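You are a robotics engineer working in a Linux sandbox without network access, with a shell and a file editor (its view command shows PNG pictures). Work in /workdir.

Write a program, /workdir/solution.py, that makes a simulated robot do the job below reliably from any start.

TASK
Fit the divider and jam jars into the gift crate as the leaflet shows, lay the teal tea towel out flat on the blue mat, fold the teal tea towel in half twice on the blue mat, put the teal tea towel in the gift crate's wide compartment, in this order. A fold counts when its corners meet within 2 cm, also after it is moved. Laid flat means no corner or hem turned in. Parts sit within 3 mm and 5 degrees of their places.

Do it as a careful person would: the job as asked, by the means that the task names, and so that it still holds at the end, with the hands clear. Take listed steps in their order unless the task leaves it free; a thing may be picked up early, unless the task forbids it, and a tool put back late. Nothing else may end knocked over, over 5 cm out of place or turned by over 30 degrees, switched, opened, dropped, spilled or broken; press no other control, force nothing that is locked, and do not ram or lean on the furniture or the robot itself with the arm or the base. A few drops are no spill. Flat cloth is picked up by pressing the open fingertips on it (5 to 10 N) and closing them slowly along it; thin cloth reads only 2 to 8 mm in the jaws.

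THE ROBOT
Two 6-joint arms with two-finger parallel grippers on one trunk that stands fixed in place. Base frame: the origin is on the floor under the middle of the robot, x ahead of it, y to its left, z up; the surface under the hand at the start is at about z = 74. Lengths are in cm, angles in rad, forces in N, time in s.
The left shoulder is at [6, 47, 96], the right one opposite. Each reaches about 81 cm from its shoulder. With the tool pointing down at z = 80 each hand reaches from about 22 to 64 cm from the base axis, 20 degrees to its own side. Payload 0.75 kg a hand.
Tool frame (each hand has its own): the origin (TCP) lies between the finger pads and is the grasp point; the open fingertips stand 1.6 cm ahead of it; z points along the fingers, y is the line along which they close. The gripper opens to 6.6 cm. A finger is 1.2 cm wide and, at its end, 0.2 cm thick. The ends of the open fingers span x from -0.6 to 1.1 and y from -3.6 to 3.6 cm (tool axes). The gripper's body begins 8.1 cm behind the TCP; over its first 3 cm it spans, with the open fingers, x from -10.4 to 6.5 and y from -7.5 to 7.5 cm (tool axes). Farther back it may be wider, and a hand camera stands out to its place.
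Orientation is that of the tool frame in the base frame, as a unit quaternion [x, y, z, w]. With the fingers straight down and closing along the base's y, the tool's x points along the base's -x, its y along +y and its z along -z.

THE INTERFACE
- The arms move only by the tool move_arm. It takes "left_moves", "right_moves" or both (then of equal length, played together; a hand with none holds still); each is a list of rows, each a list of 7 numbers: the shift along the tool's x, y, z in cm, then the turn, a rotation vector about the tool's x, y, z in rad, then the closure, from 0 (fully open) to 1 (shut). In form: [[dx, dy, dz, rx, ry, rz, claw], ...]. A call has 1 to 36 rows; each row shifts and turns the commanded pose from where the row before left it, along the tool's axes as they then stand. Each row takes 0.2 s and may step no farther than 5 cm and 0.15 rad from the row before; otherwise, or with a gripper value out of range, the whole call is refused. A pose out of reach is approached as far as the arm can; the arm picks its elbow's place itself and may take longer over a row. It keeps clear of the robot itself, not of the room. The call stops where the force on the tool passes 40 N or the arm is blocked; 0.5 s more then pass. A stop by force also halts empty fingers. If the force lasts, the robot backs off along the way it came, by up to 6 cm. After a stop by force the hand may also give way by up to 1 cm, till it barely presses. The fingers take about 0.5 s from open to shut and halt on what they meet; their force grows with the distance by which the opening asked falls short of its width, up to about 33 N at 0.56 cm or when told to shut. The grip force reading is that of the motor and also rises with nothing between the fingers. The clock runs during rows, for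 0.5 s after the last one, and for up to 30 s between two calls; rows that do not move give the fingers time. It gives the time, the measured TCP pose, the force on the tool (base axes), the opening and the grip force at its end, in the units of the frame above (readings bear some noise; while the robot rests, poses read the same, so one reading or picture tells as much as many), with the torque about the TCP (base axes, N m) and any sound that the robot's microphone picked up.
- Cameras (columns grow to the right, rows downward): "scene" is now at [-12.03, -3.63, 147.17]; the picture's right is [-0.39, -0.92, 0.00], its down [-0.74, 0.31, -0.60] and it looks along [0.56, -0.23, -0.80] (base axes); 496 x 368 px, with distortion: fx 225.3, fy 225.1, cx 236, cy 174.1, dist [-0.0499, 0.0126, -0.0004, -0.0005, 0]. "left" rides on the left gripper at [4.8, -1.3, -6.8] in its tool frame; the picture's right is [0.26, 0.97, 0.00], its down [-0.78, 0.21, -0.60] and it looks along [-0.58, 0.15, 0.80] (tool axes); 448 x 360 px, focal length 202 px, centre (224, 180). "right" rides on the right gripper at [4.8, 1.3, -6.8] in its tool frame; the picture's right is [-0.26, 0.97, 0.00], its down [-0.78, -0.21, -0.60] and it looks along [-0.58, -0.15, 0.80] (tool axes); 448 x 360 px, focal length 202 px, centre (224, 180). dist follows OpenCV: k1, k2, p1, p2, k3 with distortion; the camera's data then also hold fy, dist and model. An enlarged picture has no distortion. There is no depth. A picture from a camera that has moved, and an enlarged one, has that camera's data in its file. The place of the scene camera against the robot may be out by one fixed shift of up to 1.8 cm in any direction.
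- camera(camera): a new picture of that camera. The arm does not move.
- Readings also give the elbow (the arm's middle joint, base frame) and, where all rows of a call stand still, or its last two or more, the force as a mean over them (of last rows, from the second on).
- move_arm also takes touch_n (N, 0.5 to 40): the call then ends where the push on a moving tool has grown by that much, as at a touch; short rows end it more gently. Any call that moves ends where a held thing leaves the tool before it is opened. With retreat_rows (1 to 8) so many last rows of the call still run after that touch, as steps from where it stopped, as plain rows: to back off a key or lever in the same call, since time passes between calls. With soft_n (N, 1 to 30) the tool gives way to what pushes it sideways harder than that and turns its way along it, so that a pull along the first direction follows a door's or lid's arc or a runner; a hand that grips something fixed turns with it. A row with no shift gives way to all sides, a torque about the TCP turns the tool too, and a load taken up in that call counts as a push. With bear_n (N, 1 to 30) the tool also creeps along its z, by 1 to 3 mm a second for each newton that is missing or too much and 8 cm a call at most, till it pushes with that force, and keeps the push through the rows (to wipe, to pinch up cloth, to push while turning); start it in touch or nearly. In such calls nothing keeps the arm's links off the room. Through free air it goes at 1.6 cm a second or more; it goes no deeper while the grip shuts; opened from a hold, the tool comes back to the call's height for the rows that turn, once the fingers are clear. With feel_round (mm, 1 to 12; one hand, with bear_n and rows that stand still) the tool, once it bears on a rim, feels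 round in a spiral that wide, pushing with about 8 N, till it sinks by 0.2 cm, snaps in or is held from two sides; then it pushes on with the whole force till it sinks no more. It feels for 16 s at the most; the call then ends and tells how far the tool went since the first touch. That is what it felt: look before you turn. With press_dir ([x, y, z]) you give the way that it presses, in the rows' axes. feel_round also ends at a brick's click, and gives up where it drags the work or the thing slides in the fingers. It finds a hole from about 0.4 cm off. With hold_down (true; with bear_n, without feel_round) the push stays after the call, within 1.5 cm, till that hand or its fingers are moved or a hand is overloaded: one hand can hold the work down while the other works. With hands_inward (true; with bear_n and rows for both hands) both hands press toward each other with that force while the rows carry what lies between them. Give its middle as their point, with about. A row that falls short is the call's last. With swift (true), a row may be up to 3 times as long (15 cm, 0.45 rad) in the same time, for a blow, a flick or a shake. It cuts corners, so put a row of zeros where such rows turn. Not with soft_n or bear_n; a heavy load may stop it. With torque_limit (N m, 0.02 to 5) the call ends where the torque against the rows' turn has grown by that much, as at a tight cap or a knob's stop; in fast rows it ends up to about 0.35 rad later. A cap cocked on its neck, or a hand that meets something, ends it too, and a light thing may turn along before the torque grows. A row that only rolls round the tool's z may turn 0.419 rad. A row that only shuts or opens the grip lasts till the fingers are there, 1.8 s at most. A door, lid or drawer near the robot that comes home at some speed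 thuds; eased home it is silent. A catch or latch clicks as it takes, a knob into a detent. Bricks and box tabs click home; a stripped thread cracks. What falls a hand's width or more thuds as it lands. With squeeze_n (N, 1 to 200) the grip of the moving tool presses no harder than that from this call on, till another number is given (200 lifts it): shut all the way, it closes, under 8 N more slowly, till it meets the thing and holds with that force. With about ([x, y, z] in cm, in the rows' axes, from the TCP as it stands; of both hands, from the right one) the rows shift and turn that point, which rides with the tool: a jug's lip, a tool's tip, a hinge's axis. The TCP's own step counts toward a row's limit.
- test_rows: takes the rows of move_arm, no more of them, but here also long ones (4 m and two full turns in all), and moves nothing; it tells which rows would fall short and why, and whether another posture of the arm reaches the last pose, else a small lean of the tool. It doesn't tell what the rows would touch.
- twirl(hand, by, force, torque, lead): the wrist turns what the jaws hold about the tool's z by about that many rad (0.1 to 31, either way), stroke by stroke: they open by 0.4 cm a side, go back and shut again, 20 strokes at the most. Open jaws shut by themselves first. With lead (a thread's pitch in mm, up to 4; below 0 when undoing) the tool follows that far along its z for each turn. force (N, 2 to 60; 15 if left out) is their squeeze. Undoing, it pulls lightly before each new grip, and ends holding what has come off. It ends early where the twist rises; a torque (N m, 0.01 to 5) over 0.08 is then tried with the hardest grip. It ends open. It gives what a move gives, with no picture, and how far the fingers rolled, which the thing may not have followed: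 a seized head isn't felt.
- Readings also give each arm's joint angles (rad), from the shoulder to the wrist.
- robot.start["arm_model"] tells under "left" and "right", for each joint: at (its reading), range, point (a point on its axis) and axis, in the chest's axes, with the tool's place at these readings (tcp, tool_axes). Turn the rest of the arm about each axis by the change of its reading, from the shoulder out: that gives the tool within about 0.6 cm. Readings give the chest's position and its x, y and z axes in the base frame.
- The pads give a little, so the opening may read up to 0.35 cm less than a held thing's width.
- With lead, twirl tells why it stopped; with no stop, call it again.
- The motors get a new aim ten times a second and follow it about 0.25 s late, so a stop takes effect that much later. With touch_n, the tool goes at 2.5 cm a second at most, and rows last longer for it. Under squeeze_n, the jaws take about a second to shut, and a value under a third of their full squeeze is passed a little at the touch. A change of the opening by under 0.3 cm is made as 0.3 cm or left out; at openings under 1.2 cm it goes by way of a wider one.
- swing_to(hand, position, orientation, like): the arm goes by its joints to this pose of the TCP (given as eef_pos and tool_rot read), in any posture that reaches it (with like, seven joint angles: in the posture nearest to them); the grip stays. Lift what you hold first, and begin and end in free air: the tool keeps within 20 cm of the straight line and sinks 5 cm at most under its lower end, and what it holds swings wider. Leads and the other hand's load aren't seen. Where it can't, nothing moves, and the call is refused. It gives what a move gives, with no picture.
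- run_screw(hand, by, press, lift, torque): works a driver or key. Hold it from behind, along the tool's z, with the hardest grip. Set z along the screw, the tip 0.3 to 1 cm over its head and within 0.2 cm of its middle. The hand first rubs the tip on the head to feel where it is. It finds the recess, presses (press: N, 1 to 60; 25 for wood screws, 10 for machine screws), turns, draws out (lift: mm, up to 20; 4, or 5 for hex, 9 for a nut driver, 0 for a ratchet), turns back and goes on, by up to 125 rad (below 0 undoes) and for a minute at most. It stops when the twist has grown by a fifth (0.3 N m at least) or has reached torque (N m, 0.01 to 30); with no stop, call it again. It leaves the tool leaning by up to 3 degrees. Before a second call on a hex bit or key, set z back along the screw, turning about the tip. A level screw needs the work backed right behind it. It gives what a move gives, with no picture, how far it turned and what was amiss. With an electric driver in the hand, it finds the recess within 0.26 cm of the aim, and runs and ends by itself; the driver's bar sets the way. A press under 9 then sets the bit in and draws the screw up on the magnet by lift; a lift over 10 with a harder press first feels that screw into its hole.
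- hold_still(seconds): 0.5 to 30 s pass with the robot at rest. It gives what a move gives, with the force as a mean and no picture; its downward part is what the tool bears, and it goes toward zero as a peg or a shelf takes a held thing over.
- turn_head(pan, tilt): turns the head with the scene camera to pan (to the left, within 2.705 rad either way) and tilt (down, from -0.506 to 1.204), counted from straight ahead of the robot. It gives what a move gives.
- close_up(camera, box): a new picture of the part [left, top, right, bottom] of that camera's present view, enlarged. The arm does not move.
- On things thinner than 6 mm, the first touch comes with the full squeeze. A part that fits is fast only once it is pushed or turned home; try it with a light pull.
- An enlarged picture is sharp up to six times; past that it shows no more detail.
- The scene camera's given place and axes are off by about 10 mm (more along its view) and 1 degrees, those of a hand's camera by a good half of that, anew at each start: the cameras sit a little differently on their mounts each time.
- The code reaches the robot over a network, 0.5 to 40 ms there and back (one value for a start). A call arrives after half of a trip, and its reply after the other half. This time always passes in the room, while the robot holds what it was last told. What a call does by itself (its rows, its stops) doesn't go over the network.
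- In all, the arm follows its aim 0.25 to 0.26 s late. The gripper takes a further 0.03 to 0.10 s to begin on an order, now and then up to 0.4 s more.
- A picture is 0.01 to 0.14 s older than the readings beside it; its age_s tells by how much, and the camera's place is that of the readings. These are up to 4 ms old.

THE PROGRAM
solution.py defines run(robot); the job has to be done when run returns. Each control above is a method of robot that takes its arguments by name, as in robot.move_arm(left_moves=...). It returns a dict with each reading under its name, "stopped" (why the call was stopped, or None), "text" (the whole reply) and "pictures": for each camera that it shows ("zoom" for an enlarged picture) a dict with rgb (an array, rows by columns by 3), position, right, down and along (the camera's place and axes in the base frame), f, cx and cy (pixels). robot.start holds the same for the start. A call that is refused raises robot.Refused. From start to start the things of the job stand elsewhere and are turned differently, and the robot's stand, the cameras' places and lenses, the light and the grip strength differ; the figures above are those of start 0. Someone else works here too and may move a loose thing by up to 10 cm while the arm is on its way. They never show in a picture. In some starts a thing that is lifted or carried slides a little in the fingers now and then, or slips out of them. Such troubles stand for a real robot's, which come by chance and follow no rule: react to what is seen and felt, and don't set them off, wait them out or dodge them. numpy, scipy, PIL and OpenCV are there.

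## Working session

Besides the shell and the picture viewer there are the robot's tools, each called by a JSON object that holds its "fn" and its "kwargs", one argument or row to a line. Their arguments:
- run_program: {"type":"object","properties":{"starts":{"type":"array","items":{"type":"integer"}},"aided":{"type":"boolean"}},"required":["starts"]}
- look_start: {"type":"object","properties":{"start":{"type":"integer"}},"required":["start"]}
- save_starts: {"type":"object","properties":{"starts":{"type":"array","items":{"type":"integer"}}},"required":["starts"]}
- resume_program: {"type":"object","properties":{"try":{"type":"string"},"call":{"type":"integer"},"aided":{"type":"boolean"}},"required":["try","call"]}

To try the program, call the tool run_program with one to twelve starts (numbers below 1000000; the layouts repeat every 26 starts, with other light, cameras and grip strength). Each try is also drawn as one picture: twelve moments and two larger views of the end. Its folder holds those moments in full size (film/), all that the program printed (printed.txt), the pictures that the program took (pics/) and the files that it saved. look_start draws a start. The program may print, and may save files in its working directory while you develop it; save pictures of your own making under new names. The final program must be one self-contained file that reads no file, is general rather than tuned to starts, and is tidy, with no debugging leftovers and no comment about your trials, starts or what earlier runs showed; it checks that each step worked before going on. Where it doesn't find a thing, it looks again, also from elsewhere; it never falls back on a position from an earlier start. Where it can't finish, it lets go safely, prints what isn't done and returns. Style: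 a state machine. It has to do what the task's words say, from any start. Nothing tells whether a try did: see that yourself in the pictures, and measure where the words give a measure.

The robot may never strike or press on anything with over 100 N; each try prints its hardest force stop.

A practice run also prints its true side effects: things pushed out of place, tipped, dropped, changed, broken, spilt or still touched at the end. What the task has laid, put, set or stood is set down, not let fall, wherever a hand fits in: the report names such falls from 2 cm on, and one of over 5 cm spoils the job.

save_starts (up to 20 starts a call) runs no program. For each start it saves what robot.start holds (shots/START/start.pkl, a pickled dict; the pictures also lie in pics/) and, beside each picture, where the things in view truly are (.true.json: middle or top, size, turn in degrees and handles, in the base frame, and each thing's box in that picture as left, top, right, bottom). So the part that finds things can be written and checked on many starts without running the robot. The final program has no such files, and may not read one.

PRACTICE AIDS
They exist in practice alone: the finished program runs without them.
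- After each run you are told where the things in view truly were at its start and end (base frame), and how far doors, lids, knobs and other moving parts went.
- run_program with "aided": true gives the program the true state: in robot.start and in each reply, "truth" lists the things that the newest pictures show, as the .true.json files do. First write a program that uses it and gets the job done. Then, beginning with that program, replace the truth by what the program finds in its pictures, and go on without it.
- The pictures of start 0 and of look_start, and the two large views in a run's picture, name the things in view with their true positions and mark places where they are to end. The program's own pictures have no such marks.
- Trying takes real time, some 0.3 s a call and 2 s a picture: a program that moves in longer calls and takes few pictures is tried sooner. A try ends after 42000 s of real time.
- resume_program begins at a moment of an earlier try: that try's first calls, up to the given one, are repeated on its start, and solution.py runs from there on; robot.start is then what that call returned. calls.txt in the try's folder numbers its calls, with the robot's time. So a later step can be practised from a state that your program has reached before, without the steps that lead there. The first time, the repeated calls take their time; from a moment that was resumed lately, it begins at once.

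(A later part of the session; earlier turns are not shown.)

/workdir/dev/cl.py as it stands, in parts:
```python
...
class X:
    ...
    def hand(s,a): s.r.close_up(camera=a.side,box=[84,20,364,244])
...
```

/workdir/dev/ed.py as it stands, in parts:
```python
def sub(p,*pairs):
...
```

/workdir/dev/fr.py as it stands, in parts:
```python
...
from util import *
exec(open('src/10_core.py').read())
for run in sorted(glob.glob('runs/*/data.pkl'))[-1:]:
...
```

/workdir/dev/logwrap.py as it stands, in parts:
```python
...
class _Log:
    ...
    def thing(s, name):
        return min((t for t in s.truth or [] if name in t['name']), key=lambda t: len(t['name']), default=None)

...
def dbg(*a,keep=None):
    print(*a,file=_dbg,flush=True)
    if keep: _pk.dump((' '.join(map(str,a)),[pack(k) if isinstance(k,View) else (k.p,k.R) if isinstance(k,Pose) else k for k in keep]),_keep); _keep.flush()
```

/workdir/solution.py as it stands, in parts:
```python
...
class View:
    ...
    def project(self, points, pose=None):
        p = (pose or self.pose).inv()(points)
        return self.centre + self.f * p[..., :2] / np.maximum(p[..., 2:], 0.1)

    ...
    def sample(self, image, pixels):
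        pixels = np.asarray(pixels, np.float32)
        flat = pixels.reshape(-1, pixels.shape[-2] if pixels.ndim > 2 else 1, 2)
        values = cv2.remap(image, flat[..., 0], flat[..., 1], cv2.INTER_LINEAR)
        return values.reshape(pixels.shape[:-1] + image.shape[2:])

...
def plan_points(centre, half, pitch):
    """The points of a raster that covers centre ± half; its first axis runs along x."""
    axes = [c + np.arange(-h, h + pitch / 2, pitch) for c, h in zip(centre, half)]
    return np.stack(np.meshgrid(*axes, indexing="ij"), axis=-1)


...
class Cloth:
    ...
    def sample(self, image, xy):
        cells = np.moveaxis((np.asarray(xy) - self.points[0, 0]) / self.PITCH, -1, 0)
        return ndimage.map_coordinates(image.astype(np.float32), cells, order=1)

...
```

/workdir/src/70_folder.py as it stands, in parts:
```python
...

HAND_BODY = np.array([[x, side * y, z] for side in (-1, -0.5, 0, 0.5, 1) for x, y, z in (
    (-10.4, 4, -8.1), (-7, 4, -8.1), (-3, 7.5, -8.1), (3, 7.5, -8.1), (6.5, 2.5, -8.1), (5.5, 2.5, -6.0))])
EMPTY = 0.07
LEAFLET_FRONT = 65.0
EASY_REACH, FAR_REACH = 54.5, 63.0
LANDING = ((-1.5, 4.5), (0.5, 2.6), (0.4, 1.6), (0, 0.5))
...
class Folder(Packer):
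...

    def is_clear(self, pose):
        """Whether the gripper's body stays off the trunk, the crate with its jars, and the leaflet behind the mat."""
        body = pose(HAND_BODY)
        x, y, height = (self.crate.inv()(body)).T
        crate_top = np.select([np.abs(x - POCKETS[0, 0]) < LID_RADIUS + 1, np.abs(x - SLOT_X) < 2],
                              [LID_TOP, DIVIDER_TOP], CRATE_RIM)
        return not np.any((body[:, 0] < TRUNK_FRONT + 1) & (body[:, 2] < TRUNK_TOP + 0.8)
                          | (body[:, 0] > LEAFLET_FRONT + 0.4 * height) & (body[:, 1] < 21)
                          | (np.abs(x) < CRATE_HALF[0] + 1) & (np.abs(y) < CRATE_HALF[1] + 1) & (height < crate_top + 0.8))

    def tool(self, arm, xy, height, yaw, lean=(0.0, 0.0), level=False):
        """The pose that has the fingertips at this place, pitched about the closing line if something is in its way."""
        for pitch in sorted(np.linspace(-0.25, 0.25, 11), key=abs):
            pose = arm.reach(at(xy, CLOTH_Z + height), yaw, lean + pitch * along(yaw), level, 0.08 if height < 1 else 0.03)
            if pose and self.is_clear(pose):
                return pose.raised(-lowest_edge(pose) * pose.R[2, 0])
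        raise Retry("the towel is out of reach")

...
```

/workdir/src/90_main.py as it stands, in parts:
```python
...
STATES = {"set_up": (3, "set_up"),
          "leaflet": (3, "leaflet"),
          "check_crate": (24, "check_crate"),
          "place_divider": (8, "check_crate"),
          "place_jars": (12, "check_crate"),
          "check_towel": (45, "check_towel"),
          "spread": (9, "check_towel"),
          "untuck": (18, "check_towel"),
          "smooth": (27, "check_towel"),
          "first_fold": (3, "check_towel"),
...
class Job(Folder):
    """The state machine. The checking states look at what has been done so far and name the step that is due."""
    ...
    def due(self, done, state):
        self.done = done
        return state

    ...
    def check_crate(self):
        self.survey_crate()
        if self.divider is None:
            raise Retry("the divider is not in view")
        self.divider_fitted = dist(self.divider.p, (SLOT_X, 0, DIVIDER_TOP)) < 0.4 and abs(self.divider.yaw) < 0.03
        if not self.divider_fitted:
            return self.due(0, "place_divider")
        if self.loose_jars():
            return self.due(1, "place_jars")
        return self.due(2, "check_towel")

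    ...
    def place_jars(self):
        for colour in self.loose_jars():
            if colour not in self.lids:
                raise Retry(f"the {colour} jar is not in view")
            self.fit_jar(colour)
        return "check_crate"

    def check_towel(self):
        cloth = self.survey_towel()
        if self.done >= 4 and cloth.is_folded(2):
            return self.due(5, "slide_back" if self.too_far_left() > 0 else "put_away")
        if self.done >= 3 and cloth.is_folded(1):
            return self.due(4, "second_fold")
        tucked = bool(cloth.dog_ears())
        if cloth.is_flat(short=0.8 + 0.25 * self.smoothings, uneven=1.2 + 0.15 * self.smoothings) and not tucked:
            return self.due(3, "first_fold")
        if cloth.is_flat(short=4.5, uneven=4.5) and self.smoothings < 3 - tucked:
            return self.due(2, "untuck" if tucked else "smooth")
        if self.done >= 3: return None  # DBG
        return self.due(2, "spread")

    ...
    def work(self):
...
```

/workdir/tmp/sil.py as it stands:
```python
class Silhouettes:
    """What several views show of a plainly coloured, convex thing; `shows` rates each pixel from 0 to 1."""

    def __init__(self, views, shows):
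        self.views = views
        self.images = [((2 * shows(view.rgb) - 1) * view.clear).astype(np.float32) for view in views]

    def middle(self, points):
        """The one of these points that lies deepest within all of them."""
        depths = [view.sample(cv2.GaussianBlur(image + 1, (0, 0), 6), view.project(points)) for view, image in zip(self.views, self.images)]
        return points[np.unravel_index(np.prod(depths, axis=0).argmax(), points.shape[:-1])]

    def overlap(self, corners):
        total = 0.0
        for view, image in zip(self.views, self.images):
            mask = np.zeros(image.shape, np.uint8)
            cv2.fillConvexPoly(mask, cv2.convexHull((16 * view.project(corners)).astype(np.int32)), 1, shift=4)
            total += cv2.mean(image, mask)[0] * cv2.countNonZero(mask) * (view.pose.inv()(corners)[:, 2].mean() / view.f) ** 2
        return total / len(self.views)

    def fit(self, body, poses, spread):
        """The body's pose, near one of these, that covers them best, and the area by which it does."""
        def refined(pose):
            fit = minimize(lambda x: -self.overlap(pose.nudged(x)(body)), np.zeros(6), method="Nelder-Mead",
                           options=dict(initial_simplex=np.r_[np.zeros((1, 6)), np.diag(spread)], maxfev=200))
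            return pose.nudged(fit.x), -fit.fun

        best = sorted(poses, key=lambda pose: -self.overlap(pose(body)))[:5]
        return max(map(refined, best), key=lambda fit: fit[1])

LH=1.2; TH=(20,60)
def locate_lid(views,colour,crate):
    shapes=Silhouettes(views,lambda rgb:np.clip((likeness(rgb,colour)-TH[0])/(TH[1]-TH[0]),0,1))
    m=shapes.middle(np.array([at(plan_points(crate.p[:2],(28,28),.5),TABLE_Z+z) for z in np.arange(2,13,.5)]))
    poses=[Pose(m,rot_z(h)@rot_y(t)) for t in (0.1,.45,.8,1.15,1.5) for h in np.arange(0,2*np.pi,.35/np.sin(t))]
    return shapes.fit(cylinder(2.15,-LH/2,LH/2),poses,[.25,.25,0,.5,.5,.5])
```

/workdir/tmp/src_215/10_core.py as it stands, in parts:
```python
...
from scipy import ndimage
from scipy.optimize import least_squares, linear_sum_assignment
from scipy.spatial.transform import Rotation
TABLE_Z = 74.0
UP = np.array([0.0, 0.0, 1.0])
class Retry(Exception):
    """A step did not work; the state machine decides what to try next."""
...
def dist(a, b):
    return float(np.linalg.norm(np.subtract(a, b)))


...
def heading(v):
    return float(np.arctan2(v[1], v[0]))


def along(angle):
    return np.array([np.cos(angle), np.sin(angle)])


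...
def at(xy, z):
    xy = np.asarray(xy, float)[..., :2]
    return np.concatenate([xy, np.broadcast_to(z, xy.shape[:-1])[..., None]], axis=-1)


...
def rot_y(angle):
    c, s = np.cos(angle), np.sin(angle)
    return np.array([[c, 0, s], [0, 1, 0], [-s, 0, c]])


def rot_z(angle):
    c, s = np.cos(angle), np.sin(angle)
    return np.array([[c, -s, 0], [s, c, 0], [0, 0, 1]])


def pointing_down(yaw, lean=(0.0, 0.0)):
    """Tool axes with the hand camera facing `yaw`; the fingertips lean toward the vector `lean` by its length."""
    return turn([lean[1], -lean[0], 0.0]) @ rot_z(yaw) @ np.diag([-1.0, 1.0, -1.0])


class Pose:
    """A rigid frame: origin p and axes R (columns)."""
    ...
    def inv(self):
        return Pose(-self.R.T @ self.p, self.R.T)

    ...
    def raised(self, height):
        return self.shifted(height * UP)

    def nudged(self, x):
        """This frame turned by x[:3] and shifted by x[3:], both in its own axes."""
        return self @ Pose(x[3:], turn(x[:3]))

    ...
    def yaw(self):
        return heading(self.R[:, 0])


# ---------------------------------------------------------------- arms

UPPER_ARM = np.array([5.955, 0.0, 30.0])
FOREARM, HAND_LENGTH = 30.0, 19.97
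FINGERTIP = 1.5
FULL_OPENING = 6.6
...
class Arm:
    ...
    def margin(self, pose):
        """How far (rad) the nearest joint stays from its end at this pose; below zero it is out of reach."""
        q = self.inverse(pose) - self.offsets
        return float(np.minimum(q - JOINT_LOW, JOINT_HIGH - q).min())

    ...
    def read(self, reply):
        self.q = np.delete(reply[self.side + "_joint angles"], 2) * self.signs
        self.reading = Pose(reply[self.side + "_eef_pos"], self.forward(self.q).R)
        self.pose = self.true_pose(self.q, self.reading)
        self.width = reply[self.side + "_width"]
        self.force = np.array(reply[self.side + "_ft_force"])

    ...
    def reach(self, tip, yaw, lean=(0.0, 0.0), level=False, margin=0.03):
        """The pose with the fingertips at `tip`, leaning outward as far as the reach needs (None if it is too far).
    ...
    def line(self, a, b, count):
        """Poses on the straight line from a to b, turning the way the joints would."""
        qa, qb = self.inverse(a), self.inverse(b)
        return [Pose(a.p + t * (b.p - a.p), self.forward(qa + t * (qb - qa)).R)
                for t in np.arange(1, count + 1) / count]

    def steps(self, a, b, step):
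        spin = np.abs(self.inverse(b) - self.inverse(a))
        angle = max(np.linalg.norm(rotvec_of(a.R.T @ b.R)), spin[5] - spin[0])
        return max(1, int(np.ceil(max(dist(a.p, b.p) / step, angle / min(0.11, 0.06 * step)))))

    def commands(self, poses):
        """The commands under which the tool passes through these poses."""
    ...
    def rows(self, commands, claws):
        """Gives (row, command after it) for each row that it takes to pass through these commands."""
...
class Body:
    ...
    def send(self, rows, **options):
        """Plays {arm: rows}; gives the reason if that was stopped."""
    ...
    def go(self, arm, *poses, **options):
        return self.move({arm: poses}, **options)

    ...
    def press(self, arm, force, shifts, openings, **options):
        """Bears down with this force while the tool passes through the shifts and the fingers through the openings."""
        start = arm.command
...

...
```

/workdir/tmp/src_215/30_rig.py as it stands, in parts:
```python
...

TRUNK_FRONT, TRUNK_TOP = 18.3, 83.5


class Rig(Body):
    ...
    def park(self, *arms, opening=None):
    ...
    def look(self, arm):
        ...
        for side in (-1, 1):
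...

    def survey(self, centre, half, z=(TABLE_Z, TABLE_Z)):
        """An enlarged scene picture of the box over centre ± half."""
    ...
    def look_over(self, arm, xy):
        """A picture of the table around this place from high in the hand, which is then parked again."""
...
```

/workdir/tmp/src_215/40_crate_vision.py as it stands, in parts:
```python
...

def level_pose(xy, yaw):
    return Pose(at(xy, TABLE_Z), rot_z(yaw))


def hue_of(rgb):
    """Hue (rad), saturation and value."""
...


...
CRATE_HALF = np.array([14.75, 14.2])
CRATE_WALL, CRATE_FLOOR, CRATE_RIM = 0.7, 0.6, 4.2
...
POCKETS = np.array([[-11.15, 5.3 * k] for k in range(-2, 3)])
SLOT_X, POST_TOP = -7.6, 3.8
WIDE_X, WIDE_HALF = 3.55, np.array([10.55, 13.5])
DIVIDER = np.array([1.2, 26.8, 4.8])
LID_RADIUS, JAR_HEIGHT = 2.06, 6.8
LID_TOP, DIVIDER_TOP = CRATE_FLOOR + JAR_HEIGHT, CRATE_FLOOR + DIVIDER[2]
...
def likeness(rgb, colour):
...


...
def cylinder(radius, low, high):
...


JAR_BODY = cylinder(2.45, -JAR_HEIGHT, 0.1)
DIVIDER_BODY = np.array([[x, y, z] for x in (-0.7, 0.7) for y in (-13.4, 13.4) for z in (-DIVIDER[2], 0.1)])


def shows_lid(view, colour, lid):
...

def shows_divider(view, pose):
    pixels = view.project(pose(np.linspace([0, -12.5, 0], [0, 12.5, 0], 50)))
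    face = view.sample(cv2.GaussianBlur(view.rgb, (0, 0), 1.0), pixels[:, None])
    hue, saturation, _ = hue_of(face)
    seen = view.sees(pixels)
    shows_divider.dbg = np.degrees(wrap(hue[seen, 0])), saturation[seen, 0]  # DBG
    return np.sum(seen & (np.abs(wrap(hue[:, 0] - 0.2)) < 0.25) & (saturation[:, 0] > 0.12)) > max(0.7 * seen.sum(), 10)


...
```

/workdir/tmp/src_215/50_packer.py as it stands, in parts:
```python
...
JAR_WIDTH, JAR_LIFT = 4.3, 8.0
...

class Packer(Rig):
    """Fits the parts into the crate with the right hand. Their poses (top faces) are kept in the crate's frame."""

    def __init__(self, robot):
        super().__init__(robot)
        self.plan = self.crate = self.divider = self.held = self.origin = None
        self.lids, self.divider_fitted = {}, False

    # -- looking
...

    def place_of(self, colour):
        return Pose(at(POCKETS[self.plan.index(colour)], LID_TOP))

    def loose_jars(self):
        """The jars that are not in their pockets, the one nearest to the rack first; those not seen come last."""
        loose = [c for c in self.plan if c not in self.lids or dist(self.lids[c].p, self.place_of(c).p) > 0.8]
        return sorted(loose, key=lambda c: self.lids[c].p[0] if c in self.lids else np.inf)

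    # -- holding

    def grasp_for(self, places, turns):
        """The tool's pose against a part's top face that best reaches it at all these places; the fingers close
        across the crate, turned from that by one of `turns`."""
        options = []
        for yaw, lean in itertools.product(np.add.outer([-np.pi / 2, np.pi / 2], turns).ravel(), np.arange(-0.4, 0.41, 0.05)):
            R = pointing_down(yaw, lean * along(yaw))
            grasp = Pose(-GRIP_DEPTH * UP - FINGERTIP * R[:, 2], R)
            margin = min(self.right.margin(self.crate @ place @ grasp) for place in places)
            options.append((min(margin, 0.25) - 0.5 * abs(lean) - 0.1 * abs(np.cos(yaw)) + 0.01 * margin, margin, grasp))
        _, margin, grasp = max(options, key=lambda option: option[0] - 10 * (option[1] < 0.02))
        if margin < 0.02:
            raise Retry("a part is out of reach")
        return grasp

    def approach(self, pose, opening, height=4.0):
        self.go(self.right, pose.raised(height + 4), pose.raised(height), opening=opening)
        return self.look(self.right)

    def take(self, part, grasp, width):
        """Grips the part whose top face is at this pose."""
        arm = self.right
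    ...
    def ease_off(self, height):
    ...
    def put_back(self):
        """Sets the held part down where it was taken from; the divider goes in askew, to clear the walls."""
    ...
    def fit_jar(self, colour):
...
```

View /workdir/tmp/m.png

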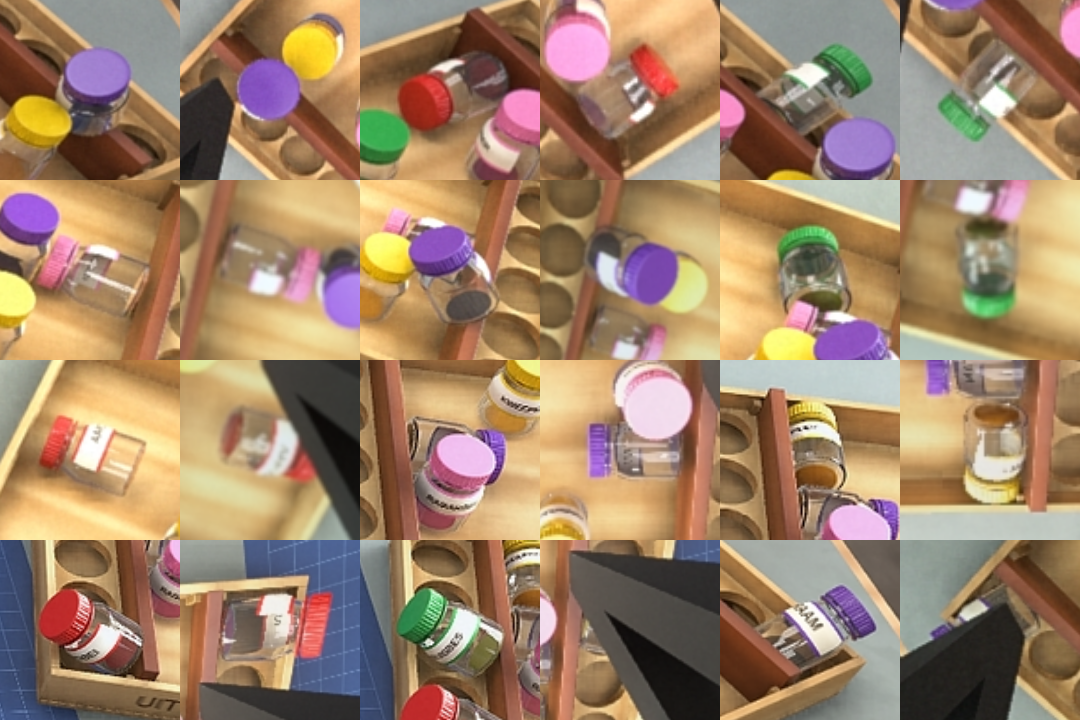

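```bash
cd /workdir && rm -rf tmp/src_226 && cp -r src tmp/src_226 && cat > tmp/e.py <<'E'
exec(open('/workdir/dev/ed.py').read())
sub('src/10_core.py',("import least_squares, linear_sum_assignment","import least_squares, linear_sum_assignment, minimize"),
("""        return heading(self.R[:, 0])


# ---------------------------------------------------------------- arms""","""        return heading(self.R[:, 0])

    @property
    def tilt(self):
        return float(np.arccos(np.clip(self.R[2, 2], -1, 1)))


# ---------------------------------------------------------------- arms"""))
sub('src/40_crate_vision.py',
("""def level_pose(xy, yaw):""",'''class Silhouettes:
    """What several views show of a plainly coloured, convex body; `shows` rates each pixel from 0 to 1."""

    def __init__(self, views, shows):
        self.views = views
        self.images = [((2 * shows(view.rgb) - 1) * view.clear).astype(np.float32) for view in views]

    def middle(self, points):
        """The one of these points that lies deepest within all of them."""
        depths = [view.sample(cv2.GaussianBlur(image + view.clear, (0, 0), 5), view.project(points)) + 0.1
                  for view, image in zip(self.views, self.images)]
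        return points[np.unravel_index(np.prod(depths, axis=0).argmax(), points.shape[:-1])]

    def overlap(self, pose, body, under=None):
        """The mean area by which the body covers them; `under` is a second body, which hides it from below."""
        areas = []
        for view, image in zip(self.views, self.images):
            mask, eye = np.zeros(image.shape, np.uint8), pose.inv()(view.pose.p)
            for corners, value in [(body, 1)] + [(under, 0)] * bool(under is not None and eye[2] < body[:, 2].min()):
                cv2.fillConvexPoly(mask, cv2.convexHull((16 * view.project(pose(corners))).astype(np.int32)), value, shift=4)
            areas.append(cv2.mean(image, mask)[0] * cv2.countNonZero(mask) * (view.pose.inv()(pose.p)[2] / view.f) ** 2)
        return np.mean(areas)


def best_pose(score, poses, spread):
    """The pose with the highest score, within about `spread` (turn, shift) of one of these."""
    def refined(pose):
        simplex = np.r_[np.zeros((1, 6)), np.diag(spread)]
        return pose.nudged(minimize(lambda x: -score(pose.nudged(x)), simplex[0], method="Nelder-Mead",
                                    options={"initial_simplex": simplex, "maxfev": 200}).x)

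    return max(map(refined, sorted(poses, key=score)[-5:]), key=score)


def level_pose(xy, yaw):'''),
("""JAR_BODY = cylinder(2.45, -JAR_HEIGHT, 0.1)
""","""JAR_BODY = cylinder(2.45, -JAR_HEIGHT, 0.1)
LID_BODY = cylinder(2.18, -LID_HEIGHT, 0)
GLASS_BODY = np.r_[cylinder(2.3, -JAR_HEIGHT, -2.2), cylinder(1.9, -2.2, -LID_HEIGHT)]
"""),
("LID_RADIUS, JAR_HEIGHT = 2.06, 6.8","LID_RADIUS, LID_HEIGHT, JAR_HEIGHT = 2.06, 1.3, 6.8"),
("""def shows_divider(view, pose):""",'''def lid_silhouettes(views, colour):
    return Silhouettes(views, lambda rgb: np.clip((likeness(rgb, colour) - 20) / 40, 0, 1))


def space_over(centre, half):
    return np.array([at(plan_points(centre[:2], (half, half), 0.5), TABLE_Z + z) for z in np.arange(2, 12, 0.5)])


def locate_jar(views, colour, near):
    """The lid's top face, however its jar lies, with its y axis level; None if the views do not show it."""
    shapes = lid_silhouettes(views, colour)
    glass = Silhouettes(views, lambda rgb: np.clip(1 - 2 * hue_of(rgb)[1], 0, 1))

    def score(lid):
        sunk = max(0, TABLE_Z - lid(GLASS_BODY)[:, 2].min())
        return shapes.overlap(lid, LID_BODY, GLASS_BODY) - sunk

    middle = shapes.middle(space_over(near, 8))
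    lid = best_pose(score, [Pose(middle, rot_z(yaw) @ rot_y(tilt)) @ Pose(LID_HEIGHT / 2 * UP) for tilt in np.arange(0.1, 2.4, 0.37)
                            for yaw in np.arange(0, 2 * np.pi, 0.35 / np.sin(tilt))], [0.25, 0.25, 0, 0.5, 0.5, 0.5])
    flipped = best_pose(score, [lid @ Pose(-LID_HEIGHT * UP, rot_y(np.pi))], [0.1, 0.1, 0, 0.3, 0.3, 0.3])
    dbg('jar fits', [(round(score(p), 2), round(glass.overlap(p, GLASS_BODY), 1)) for p in (lid, flipped)])  # DBG
    lid = max((lid, flipped), key=lambda pose: score(pose) + 0.1 * glass.overlap(pose, GLASS_BODY))
    return Pose(lid.p, rot_z(heading(lid.R[:, 2])) @ rot_y(lid.tilt)) if score(lid) > 1 else None


def shows_divider(view, pose):'''))
sub('src/70_folder.py',
(("HAND_BODY = np","EMPTY = 0.07"),""),("LEAFLET_FRONT = 65.0\n",""),
(("    def is_clear(self, pose):","    def tool(self, arm"),""))
sub('src/30_rig.py',("""
TRUNK_FRONT, TRUNK_TOP = 18.3, 83.5
""","""HAND_BODY = np.array([[x, side * y, z] for side in (-1, -0.5, 0, 0.5, 1) for x, y, z in (
    (-10.4, 4, -8.1), (-7, 4, -8.1), (-3, 7.5, -8.1), (3, 7.5, -8.1), (6.5, 2.5, -8.1), (5.5, 2.5, -6.0))])
TRUNK_FRONT, TRUNK_TOP = 18.3, 83.5
LEAFLET_FRONT = 65.0
"""))
sub('src/50_packer.py',
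("""class Packer(Rig):""",'''def stands(lid):
    return lid.tilt < 0.25 and abs(lid.p[2] - LID_TOP) < 0.4


def lies_on_floor(lid):
    return lid(-JAR_HEIGHT / 2 * UP)[2] < CRATE_FLOOR + 2.9 and np.all(np.abs(lid.p[:2]) < CRATE_HALF)


def way_off_walls(lid):
    """The shift that leaves room for the fingers round a lid in the wide compartment."""
    xy = lid(-LID_HEIGHT / 2 * UP)[:2] - [WIDE_X, 0]
    return np.clip(xy, 5 - WIDE_HALF, WIDE_HALF - 5) - xy


class Packer(Rig):'''),
("""        self.lids, self.divider_fitted = {}, False
""","""        self.lids, self.strays, self.divider_fitted = {}, [], False
"""),
("""    def place_of(self, colour):""",'''    def look_round(self, xy):
        """Pictures of this place from the head and, from three sides, from the hand."""
        arm = self.right
        self.park(arm)
        views = [self.survey(xy, (15, 15), (TABLE_Z, TABLE_Z + LID_TOP))]
        for yaw in heading(xy - arm.shoulder[:2]) + np.array([-2.0, 0, 2.0]):
            pose = arm.reach(at(xy - 5.5 * along(yaw), TABLE_Z + 15), yaw, 0.2 * along(yaw))
            if pose and self.is_clear(pose):
                self.go(arm, pose, opening=FULL_OPENING)
                views.append(self.look(arm))
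        return views

    def sight_jar(self, colour):
        """Finds a jar that may have toppled."""
        centre = self.crate.p[:2]
        views = [self.look_over(self.right, centre), self.survey(centre, (28, 28))]
        near = lid_silhouettes(views, colour).middle(space_over(centre, 26))
        views = self.look_round(near[:2])
        lid = locate_jar(views, colour, near)
        dbg_jar(self, colour, near, lid, views)  # DBG
        if lid is None:
            raise Retry(f"the {colour} jar is not in view")
        lid = self.crate.inv() @ lid
        self.lids[colour] = Pose(at(lid.p, LID_TOP)) if stands(lid) else lid

    def place_of(self, colour):'''),
("""    # -- holding

""",'''    # -- holding

    def is_clear(self, pose):
        """Whether the gripper's body stays off the trunk, the crate with its jars, and the leaflet behind the mat."""
        body = pose(HAND_BODY)
        x, y, height = (self.crate.inv()(body)).T
        crate_top = np.select([np.abs(x - POCKETS[0, 0]) < LID_RADIUS + 1, np.abs(x - SLOT_X) < 2],
                              [LID_TOP, DIVIDER_TOP], CRATE_RIM)
        for lid in self.lids.values():
            crate_top[np.hypot(x - lid.p[0], y - lid.p[1]) < LID_RADIUS + 1] = LID_TOP
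        return not np.any((body[:, 0] < TRUNK_FRONT + 1) & (body[:, 2] < TRUNK_TOP + 0.8)
                          | (body[:, 0] > LEAFLET_FRONT + 0.4 * height) & (body[:, 1] < 21)
                          | (np.abs(x) < CRATE_HALF[0] + 1) & (np.abs(y) < CRATE_HALF[1] + 1) & (height < crate_top + 0.8))

'''))
open('/workdir/src/50_packer.py','a').write('''
    # -- a jar that has toppled

    def drag_off_walls(self, colour):
        """Sets the fingertips astride the lying jar and slides it toward the compartment's middle."""
        arm, lid = self.right, self.crate @ self.lids[colour]
        top, shift = at(lid(-JAR_HEIGHT / 2 * UP), TABLE_Z + 5.8), self.crate.R @ at(way_off_walls(self.lids[colour]), 0)
        poses = [arm.reach(top, heading(side * lid.R[:, 2]), level=True) for side in (-1, 1)]
        if not any(poses):
            raise Retry(f"the {colour} jar is out of reach")
        pose = max(filter(None, poses), key=arm.margin)
        self.go(arm, pose.raised(8), opening=2.8)
        self.go(arm, pose, step=1.0)
        self.press(arm, 3, np.r_[np.zeros((8, 3)), np.linspace(0 * shift, shift, 12)], [2.8] * 20)
        self.ease_off(1.5)

    def free_spots(self, colour):
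        """Places in the wide compartment for this jar to stand, the roomiest first."""
        def room(xy):
            return min([dist(xy, lid(-depth * UP)[:2]) for other, lid in self.lids.items() if other != colour
                        for depth in (1, 5)], default=9)

        spots = plan_points((WIDE_X, 0), (6, 9), 3).reshape(-1, 2)
        return sorted((xy for xy in spots if room(xy) > 6.5), key=lambda xy: 0.1 * dist(xy, (WIDE_X, 0)) - min(room(xy), 9))

    def righting(self, colour):
        """A grasp on the toppled jar's lid and a place for it to stand, such that the hand leans least at both ends."""
        def fits(place, grasp):
            pose = self.crate @ place @ grasp
            return (min(self.right.margin(pose.raised(h)) for h in (0, LID_TOP + JAR_LIFT - place.p[2])) > 0.08
                    and all(self.is_clear(pose @ Pose(-back * UP)) for back in (0, 3, 6)))

        lid = self.lids[colour]
        for tilt, lean, yaw in itertools.product((0, 0.2), sorted(np.arange(0, 1.21, 0.05), key=lambda a: abs(a - lid.tilt / 2)), (0, np.pi)):
            R = pointing_down(yaw, (lean, 0))
            grasp = Pose(-LID_HEIGHT / 2 * UP - 0.5 * R[:, 2], R)
            if fits(lid, grasp):
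                for xy, spin in itertools.product(self.free_spots(colour), sorted(np.linspace(-3, 3, 17), key=abs)):
                    place = Pose(at(xy, LID_TOP), rot_z(heading(lid.R[:, 2]) + spin) @ rot_y(tilt))
                    if fits(place, grasp):
                        dbg('righting', tilt, lean, yaw, xy, spin)  # DBG
                        return grasp, place
        raise Retry(f"the {colour} jar cannot be stood up")

    def stand_up(self, colour):
        grasp, place = self.righting(colour)
        lid = self.crate @ self.lids.pop(colour)
        above = (lid @ grasp).raised(TABLE_Z + LID_TOP + JAR_LIFT - lid.p[2])
        self.go(self.right, above, opening=5.6)
        self.take(lid, grasp, JAR_WIDTH)
        self.origin = place
        self.put_back()
''')
sub('src/90_main.py',
("""          "place_jars": (12, "check_crate"),
""","""          "place_jars": (12, "check_crate"),
          "check_strays": (16, "check_crate"),
          "drag_jar": (4, "check_crate"),
          "stand_jar": (6, "check_crate"),
"""),
('"check_crate": (24,','"check_crate": (36,'),
("""        if self.loose_jars():
            return self.due(1, "place_jars")
""","""        self.strays = [colour for colour in self.plan if colour in self.strays or colour not in self.lids]
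        if self.strays or self.loose_jars():
            return self.due(1, "check_strays" if self.strays else "place_jars")
"""),
(("""            if colour not in self.lids:
                raise Retry(f"the {colour} jar is not""","    def check_towel(self):"),'''            if colour not in self.strays:
                self.strays.append(colour)
                self.fit_jar(colour)
                self.strays.remove(colour)
        return "check_crate"

    def check_strays(self):
        """A stray is a jar that is missing or gave trouble. One that lies on the floor waits for the standing ones."""
        for colour in self.strays:
            self.sight_jar(colour)
        self.strays = sorted((c for c in self.strays if not stands(self.lids[c])), key=lambda c: -self.lids[c].p[2])
        if not self.strays:
            return "place_jars"
        lid = self.lids[self.strays[0]]
        if lies_on_floor(lid) and len(self.loose_jars()) > len(self.strays):
            return "place_jars"
        return "drag_jar" if lies_on_floor(lid) and np.linalg.norm(way_off_walls(lid)) > 1.3 else "stand_jar"

    def drag_jar(self):
        self.drag_off_walls(self.strays[0])
        return "check_crate"

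    def stand_jar(self):
        self.stand_up(self.strays[0])
        return "check_crate"

'''))
E
python3 tmp/e.py; cat >> dev/tw.py <<'E'
NAMES=dict(red='strawberry',yellow='quince',green='gooseberry',pink='rhubarb',purple='blackberry')
def dbg_jar(g,colour,near,lid,views):
    t=g.robot.thing(NAMES[colour]) if g.robot.start.get('truth') else None
    dbg('JAR',colour,len(views),'near',g.crate.inv()(near).round(1),lid and (g.crate.inv()(lid.p).round(1),round(np.degrees(lid.tilt))),'true',t and (g.crate.inv()(t['centre']).round(1),t['tilt'],lid and (lid([0,0,-3.4])-t['centre']).round(1)),keep=(near,g.crate,t,*views))
E
cat > dev/d2.py <<'E'
_carry=Packer.carry
def carry(g,*places,step,free=True):
    if step==2.5 and g.strays[-1] not in g.dropped:
        g.dropped.append(g.strays[-1]); arm=g.right; rng=np.random.default_rng(int(abs(g.crate.p[0]*10000)))
        goal=g.crate@places[0]@g.held.inv(); path=arm.line(arm.pose,goal,arm.steps(arm.pose,goal,2.5))+[goal]; x=rng.uniform(-10.5,-1)
        g.send({arm:arm.rows(arm.commands(path),[1.0 if g.crate.inv()(p.p)[0]>x else .1 for p in path])}); g.held=None; dbg('DROP',g.strays[-1],x); raise Retry('dropped on purpose')
    return _carry(g,*places,step=step,free=free)
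Packer.carry=carry
STATES.update(place_jars=(20,'check_crate'),check_strays=(24,'check_crate'),stand_jar=(8,'check_crate'))
def run(robot):
    g=Job(_Log(robot)); g.dropped=[]; g.until='check_towel'; g.work()
E
cat dev/logwrap.py dev/s.sh dev/sum.sh; bash dev/mk.sh d2 dev/tw.py; python3 -m py_compile solution.py
```

```text
import pickle as _pk, time as _tm
np.set_printoptions(precision=2, suppress=True, linewidth=170)
class _Log:
    def __init__(s, robot):
        s.r = robot; s.start = robot.start; s.Refused = robot.Refused; s.f = open('log.pkl', 'wb'); s.n = 0
        s.truth = robot.start.get('truth')
        _pk.dump(('start', {}, s.strip(robot.start), 0), s.f)
    def strip(s, r):
        r = dict(r); r['pictures'] = {c: {k: v for k, v in p.items() if k != 'rgb'} for c, p in r.get('pictures', {}).items()}; return r
    def __getattr__(s, name):
        def f(**k):
            t = _tm.time(); s.n += 1; r = getattr(s.r, name)(**k); s.truth = r.get('truth')
            _pk.dump((name, k, s.strip(r), _tm.time() - t), s.f); s.f.flush(); return r
        return f
    def thing(s, name):
        return min((t for t in s.truth or [] if name in t['name']), key=lambda t: len(t['name']), default=None)

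def pack(v): return dict(rgb=v.rgb.astype(np.uint8),f=v.f,cx=v.centre[0],cy=v.centre[1],position=v.pose.p,right=v.pose.R[:,0],down=v.pose.R[:,1],along=v.pose.R[:,2],clear=v.clear>0)
_dbg=open('dbg.txt','w'); _keep=open('keep.pkl','wb')
def dbg(*a,keep=None):
    print(*a,file=_dbg,flush=True)
    if keep: _pk.dump((' '.join(map(str,a)),[pack(k) if isinstance(k,View) else (k.p,k.R) if isinstance(k,Pose) else k for k in keep]),_keep); _keep.flush()
#!/bin/bash
# s.sh RUNPREFIX pattern
for d in /workdir/runs/$1*; do echo == ${d##*/}; grep -E "${2:-pinch|STOP|RETRY|^T|place|rect}" $d/dbg.txt | sed -E 's/np.float64//g; s/, 74\.[0-2]\]/]/g; s/, /,/g; s/box \[\[[^ ]*\]\] //' | cut -c1-${3:-140}; done
#!/bin/bash
for d in /workdir/runs/$1*; do echo -n "${d##*/}: "; grep -E "^STATE (spread|smooth|first|second|slide|put)|RETRY|SLIDE|STOP.*(force|block)|seated False|second look|^T [0-9]+ (see|stowed).*gaps \[[0-9]\.|stowed\?|^pinch 0" $d/dbg.txt | sed -E 's/^T [0-9]+ see.*gaps //; s/^T [0-9]+ stowed.*gaps/END/; s/STATE //; s/, /,/g; s/^pinch ([0-9.]+).*/w\1/' | cut -c1-70 | tr '\n' ';'; echo " jarF=$(grep -c 'jar False' $d/dbg.txt)"; done
```

{"fn": "run_program", "kwargs": {
  "starts": [15,32,38,41,5,7],
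  "aided": true
}}

```text
start 15: the program ran to its end; ended at 763 s after 495 calls; force stops 0; side effects: none; picture: runs/227_start15/film.png
truly, at the start (base frame, cm): crate divider middle [51.0, -53.6, 77.0], turned 111.0 degrees; strawberry jam jar middle [42.5, -44.3, 78.0], turned 111.0 degrees; quince jam jar middle [40.9, -51.9, 78.0], turned 111.0 degrees; gooseberry jam jar middle [50.9, -41.0, 78.0], turned 111.0 degrees; rhubarb jam jar middle [57.3, -45.5, 78.0], turned 111.0 degrees; blackberry jam jar middle [49.1, -48.7, 78.0], turned 111.0 degrees; teal tea towel middle [47.2, 18.5, 75.5], its own corners [[54.6, 1.9, 74.1], [67.5, 13.2, 74.1], [27.9, 21.2, 74.1], [34.3, 10.1, 74.1]], 37% lying open; blue mat top [45.0, -7.0, 74.0], turned -90.0 degrees; gift crate's wide compartment top [48.8, -48.0, 74.6], turned 111.0 degrees; gift crate middle [50.1, -51.3, 76.1], turned 111.0 degrees
truly, at the end (base frame, cm): crate divider middle [53.3, -58.7, 77.0], turned 112.0 degrees; strawberry jam jar middle [64.5, -58.0, 78.0], turned -49.0 degrees; quince jam jar middle [59.5, -59.9, 78.0], turned 111.0 degrees; gooseberry jam jar middle [54.7, -61.8, 78.0], turned 112.0 degrees; rhubarb jam jar middle [49.7, -63.9, 78.0], turned 121.0 degrees; blackberry jam jar middle [44.7, -56.6, 76.8], turned -149.0 degrees; teal tea towel middle [47.2, 18.5, 75.5], its own corners [[54.6, 1.9, 74.1], [67.5, 13.2, 74.1], [27.9, 21.2, 74.1], [34.3, 10.1, 74.1]], 37% lying open; blue mat top [45.0, -7.0, 74.0], turned -90.0 degrees; gift crate's wide compartment top [49.2, -48.3, 74.6], turned 112.0 degrees; gift crate middle [50.5, -51.6, 76.1], turned 112.0 degrees
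place_jars: dropped on purpose
place_jars: dropped on purpose
place_jars: dropped on purpose
place_jars: dropped on purpose
place_jars: dropped on purpose
stand_jar: the purple jar cannot be stood up
stand_jar: the purple jar cannot be stood up
stand_jar: the purple jar cannot be stood up
stand_jar: the purple jar cannot be stood up
stand_jar: the purple jar cannot be stood up
Not done: fit the jars, lay the towel out flat, fold the towel, fold the towel again, put the towel in the crate

start 32: the program ran to its end; ended at 488 s after 330 calls; force stops 0; side effects: none; picture: runs/227_start32/film.png
truly, at the start (base frame, cm): crate divider middle [43.1, -50.1, 77.0], turned 58.0 degrees; strawberry jam jar middle [45.6, -37.7, 78.0], turned 58.0 degrees; quince jam jar middle [38.5, -40.9, 78.0], turned 58.0 degrees; gooseberry jam jar middle [53.2, -42.6, 78.0], turned 58.0 degrees; rhubarb jam jar middle [53.3, -50.4, 78.0], turned 58.0 degrees; blackberry jam jar middle [45.9, -45.6, 78.0], turned 58.0 degrees; teal tea towel middle [46.9, 21.2, 75.5], its own corners [[56.6, 5.7, 74.1], [67.7, 18.8, 74.1], [27.4, 21.1, 74.1], [35.4, 11.0, 74.1]], 37% lying open; blue mat top [45.0, -7.0, 74.0], turned -90.0 degrees; gift crate's wide compartment top [46.3, -45.0, 74.6], turned 58.0 degrees; gift crate middle [44.4, -48.0, 76.1], turned 58.0 degrees
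truly, at the end (base frame, cm): crate divider middle [40.3, -54.7, 77.0], turned 57.0 degrees; strawberry jam jar middle [45.4, -38.0, 78.0], turned 57.0 degrees; quince jam jar middle [42.7, -60.6, 78.0], turned 59.0 degrees; gooseberry jam jar middle [53.0, -42.8, 78.0], turned 58.0 degrees; rhubarb jam jar middle [43.0, -50.6, 76.8], turned 149.0 degrees; blackberry jam jar middle [46.0, -45.7, 78.0], turned 60.0 degrees; teal tea towel middle [46.9, 21.2, 75.5], its own corners [[56.6, 5.7, 74.1], [67.7, 18.8, 74.1], [27.4, 21.1, 74.1], [35.4, 11.0, 74.1]], 37% lying open; blue mat top [45.0, -7.0, 74.0], turned -90.0 degrees; gift crate's wide compartment top [46.1, -45.3, 74.6], turned 57.0 degrees; gift crate middle [44.2, -48.3, 76.1], turned 57.0 degrees
place_jars: dropped on purpose
place_jars: dropped on purpose
stand_jar: the pink jar cannot be stood up
check_strays: the pink jar is not in view
stand_jar: the pink jar cannot be stood up
stand_jar: the pink jar cannot be stood up
stand_jar: the pink jar cannot be stood up
stand_jar: the pink jar cannot be stood up
stand_jar: the pink jar cannot be stood up
stand_jar: the pink jar cannot be stood up
check_strays: the pink jar is not in view
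stand_jar: the pink jar cannot be stood up
Not done: fit the jars, lay the towel out flat, fold the towel, fold the towel again, put the towel in the crate

start 38: the program ran to its end; ended at 1500 s after 955 calls; force stops 0; side effects: none; picture: runs/227_start38/film.png
truly, at the start (base frame, cm): crate divider middle [45.8, -45.3, 77.0], turned -103.0 degrees; strawberry jam jar middle [47.7, -57.8, 78.0], turned -103.0 degrees; quince jam jar middle [53.3, -52.4, 78.0], turned -103.0 degrees; gooseberry jam jar middle [38.9, -55.8, 78.0], turned -103.0 degrees; rhubarb jam jar middle [36.1, -48.5, 78.0], turned -103.0 degrees; blackberry jam jar middle [44.7, -50.4, 78.0], turned -103.0 degrees; teal tea towel middle [48.3, 22.9, 75.5], its own corners [[52.8, 5.2, 74.1], [67.4, 14.2, 74.1], [29.7, 28.8, 74.1], [34.4, 16.7, 74.1]], 37% lying open; blue mat top [45.0, -7.0, 74.0], turned -90.0 degrees; gift crate's wide compartment top [44.5, -51.2, 74.6], turned -103.0 degrees; gift crate middle [45.3, -47.7, 76.1], turned -103.0 degrees
truly, at the end (base frame, cm): crate divider middle [46.7, -40.2, 77.0], turned -102.0 degrees; strawberry jam jar middle [44.9, -50.7, 78.0], turned -127.0 degrees; quince jam jar middle [42.4, -35.5, 78.0], turned 113.0 degrees; gooseberry jam jar middle [47.5, -36.6, 78.0], turned -158.0 degrees; rhubarb jam jar middle [36.8, -43.8, 76.8], turned 161.0 degrees; blackberry jam jar middle [57.9, -38.9, 78.0], turned -102.0 degrees; teal tea towel middle [48.3, 22.9, 75.5], its own corners [[52.8, 5.2, 74.1], [67.4, 14.2, 74.1], [29.7, 28.8, 74.1], [34.4, 16.7, 74.1]], 37% lying open; blue mat top [45.0, -7.0, 74.0], turned -90.0 degrees; gift crate's wide compartment top [44.5, -51.1, 74.6], turned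 -102.0 degrees; gift crate middle [45.2, -47.6, 76.1], turned -102.0 degrees
place_jars: dropped on purpose
place_jars: dropped on purpose
place_jars: dropped on purpose
place_jars: dropped on purpose
place_jars: dropped on purpose
check_strays: the pink jar is not in view
check_strays: the pink jar is not in view
check_strays: the pink jar is not in view
check_strays: the pink jar is not in view
check_strays: the pink jar is not in view
check_strays: the pink jar is not in view
check_strays: the pink jar is not in view
check_strays: the pink jar is not in view
check_strays: the pink jar is not in view
check_strays: the pink jar is not in view
check_strays: the pink jar is not in view
check_strays: the pink jar is not in view
check_strays: the pink jar is not in view
check_strays: the pink jar is not in view
Not done: fit the jars, lay the towel out flat, fold the towel, fold the towel again, put the towel in the crate

start 41: the program ran to its end; ended at 391 s after 256 calls; force stops 0; side effects: none; picture: runs/227_start41/film.png
truly, at the start (base frame, cm): crate divider middle [51.0, -53.6, 77.0], turned 111.0 degrees; strawberry jam jar middle [42.5, -44.3, 78.0], turned 111.0 degrees; quince jam jar middle [40.9, -51.9, 78.0], turned 111.0 degrees; gooseberry jam jar middle [50.9, -41.0, 78.0], turned 111.0 degrees; rhubarb jam jar middle [57.3, -45.5, 78.0], turned 111.0 degrees; blackberry jam jar middle [49.1, -48.7, 78.0], turned 111.0 degrees; teal tea towel middle [47.2, 18.5, 75.5], its own corners [[54.6, 1.9, 74.1], [67.5, 13.2, 74.1], [27.9, 21.2, 74.1], [34.3, 10.1, 74.1]], 37% lying open; blue mat top [45.0, -7.0, 74.0], turned -90.0 degrees; gift crate's wide compartment top [48.8, -48.0, 74.6], turned 111.0 degrees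; gift crate middle [50.1, -51.3, 76.1], turned 111.0 degrees
truly, at the end (base frame, cm): crate divider middle [53.2, -58.7, 77.0], turned 111.0 degrees; strawberry jam jar middle [42.7, -44.6, 78.0], turned 111.0 degrees; quince jam jar middle [55.0, -52.7, 76.8], turned -153.0 degrees; gooseberry jam jar middle [51.1, -41.3, 78.0], turned 111.0 degrees; rhubarb jam jar middle [57.5, -45.8, 78.0], turned 111.0 degrees; blackberry jam jar middle [49.0, -48.8, 78.0], turned 108.0 degrees; teal tea towel middle [47.2, 18.5, 75.5], its own corners [[54.6, 1.9, 74.1], [67.5, 13.2, 74.1], [27.9, 21.2, 74.1], [34.3, 10.1, 74.1]], 37% lying open; blue mat top [45.0, -7.0, 74.0], turned -90.0 degrees; gift crate's wide compartment top [49.0, -48.3, 74.6], turned 111.0 degrees; gift crate middle [50.3, -51.6, 76.1], turned 111.0 degrees
place_jars: dropped on purpose
stand_jar: the yellow jar cannot be stood up
stand_jar: the yellow jar cannot be stood up
stand_jar: the yellow jar cannot be stood up
stand_jar: the yellow jar cannot be stood up
stand_jar: the yellow jar cannot be stood up
stand_jar: the yellow jar cannot be stood up
stand_jar: the yellow jar cannot be stood up
stand_jar: the yellow jar cannot be stood up
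Not done: fit the jars, lay the towel out flat, fold the towel, fold the towel again, put the towel in the crate

start 5: the program ran to its end; ended at 359 s after 232 calls; force stops 0; side effects: none; picture: runs/227_start5/film.png
truly, at the start (base frame, cm): crate divider middle [48.3, -49.6, 77.0], turned -99.0 degrees; strawberry jam jar middle [50.9, -62.0, 78.0], turned -99.0 degrees; quince jam jar middle [56.1, -56.3, 78.0], turned -99.0 degrees; gooseberry jam jar middle [42.0, -60.6, 78.0], turned -99.0 degrees; rhubarb jam jar middle [38.8, -53.5, 78.0], turned -99.0 degrees; blackberry jam jar middle [47.5, -54.9, 78.0], turned -99.0 degrees; teal tea towel middle [44.6, 22.6, 75.5], its own corners [[52.3, 6.1, 74.1], [65.0, 17.6, 74.1], [25.3, 25.0, 74.1], [32.0, 13.9, 74.1]], 37% lying open; blue mat top [45.0, -7.0, 74.0], turned -90.0 degrees; gift crate's wide compartment top [47.3, -55.6, 74.6], turned -99.0 degrees; gift crate middle [47.9, -52.1, 76.1], turned -99.0 degrees
truly, at the end (base frame, cm): crate divider middle [49.3, -44.3, 77.0], turned -99.0 degrees; strawberry jam jar middle [51.1, -61.7, 78.0], turned -99.0 degrees; quince jam jar middle [56.5, -56.4, 78.0], turned -100.0 degrees; gooseberry jam jar middle [42.2, -60.2, 78.0], turned -99.0 degrees; rhubarb jam jar middle [39.0, -53.1, 78.0], turned -99.0 degrees; blackberry jam jar middle [52.2, -49.9, 76.8], turned 0.0 degrees; teal tea towel middle [44.6, 22.6, 75.5], its own corners [[52.3, 6.1, 74.1], [65.0, 17.6, 74.1], [25.3, 25.0, 74.1], [32.0, 13.9, 74.1]], 37% lying open; blue mat top [45.0, -7.0, 74.0], turned -90.0 degrees; gift crate's wide compartment top [47.6, -55.3, 74.6], turned -99.0 degrees; gift crate middle [48.2, -51.7, 76.1],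 turned -99.0 degrees
place_jars: dropped on purpose
stand_jar: the purple jar cannot be stood up
stand_jar: the purple jar cannot be stood up
stand_jar: the purple jar cannot be stood up
stand_jar: the purple jar cannot be stood up
stand_jar: the purple jar cannot be stood up
stand_jar: the purple jar cannot be stood up
stand_jar: the purple jar cannot be stood up
stand_jar: the purple jar cannot be stood up
Not done: fit the jars, lay the towel out flat, fold the towel, fold the towel again, put the towel in the crate

start 7: the program ran to its end; ended at 550 s after 320 calls; force stops 0; side effects: none; picture: runs/227_start7/film.png
truly, at the start (base frame, cm): crate divider middle [53.8, -39.8, 77.0], turned -86.0 degrees; strawberry jam jar middle [59.1, -51.3, 78.0], turned -86.0 degrees; quince jam jar middle [63.0, -44.5, 78.0], turned -86.0 degrees; gooseberry jam jar middle [50.2, -51.9, 78.0], turned -86.0 degrees; rhubarb jam jar middle [45.4, -45.7, 78.0], turned -86.0 degrees; blackberry jam jar middle [54.2, -45.1, 78.0], turned -86.0 degrees; teal tea towel middle [40.3, 27.7, 75.4], its own corners [[51.6, 13.1, 74.1], [61.3, 27.3, 74.1], [20.9, 25.6, 74.1], [29.0, 16.1, 74.1]], 37% lying open; blue mat top [45.0, 3.0, 74.0], turned -90.0 degrees; gift crate's wide compartment top [54.2, -45.9, 74.6], turned -86.0 degrees; gift crate middle [54.0, -42.3, 76.1], turned -86.0 degrees
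truly, at the end (base frame, cm): crate divider middle [53.4, -34.7, 77.0], turned -86.0 degrees; strawberry jam jar middle [59.2, -51.1, 78.0], turned -86.0 degrees; quince jam jar middle [63.1, -44.3, 78.0], turned -86.0 degrees; gooseberry jam jar middle [50.3, -51.8, 78.0], turned -86.0 degrees; rhubarb jam jar middle [45.5, -45.6, 78.0], turned -86.0 degrees; blackberry jam jar middle [55.1, -45.5, 78.0], turned -87.0 degrees; teal tea towel middle [40.3, 27.7, 75.4], its own corners [[51.6, 13.1, 74.1], [61.3, 27.3, 74.1], [20.9, 25.6, 74.1], [29.0, 16.1, 74.1]], 37% lying open; blue mat top [45.0, 3.0, 74.0], turned -90.0 degrees; gift crate's wide compartment top [54.3, -45.7, 74.6], turned -86.0 degrees; gift crate middle [54.1, -42.2, 76.1], turned -86.0 degrees
place_jars: dropped on purpose
Not done: fit the jars, lay the towel out flat, fold the towel, fold the towel again, put the towel in the crate
```

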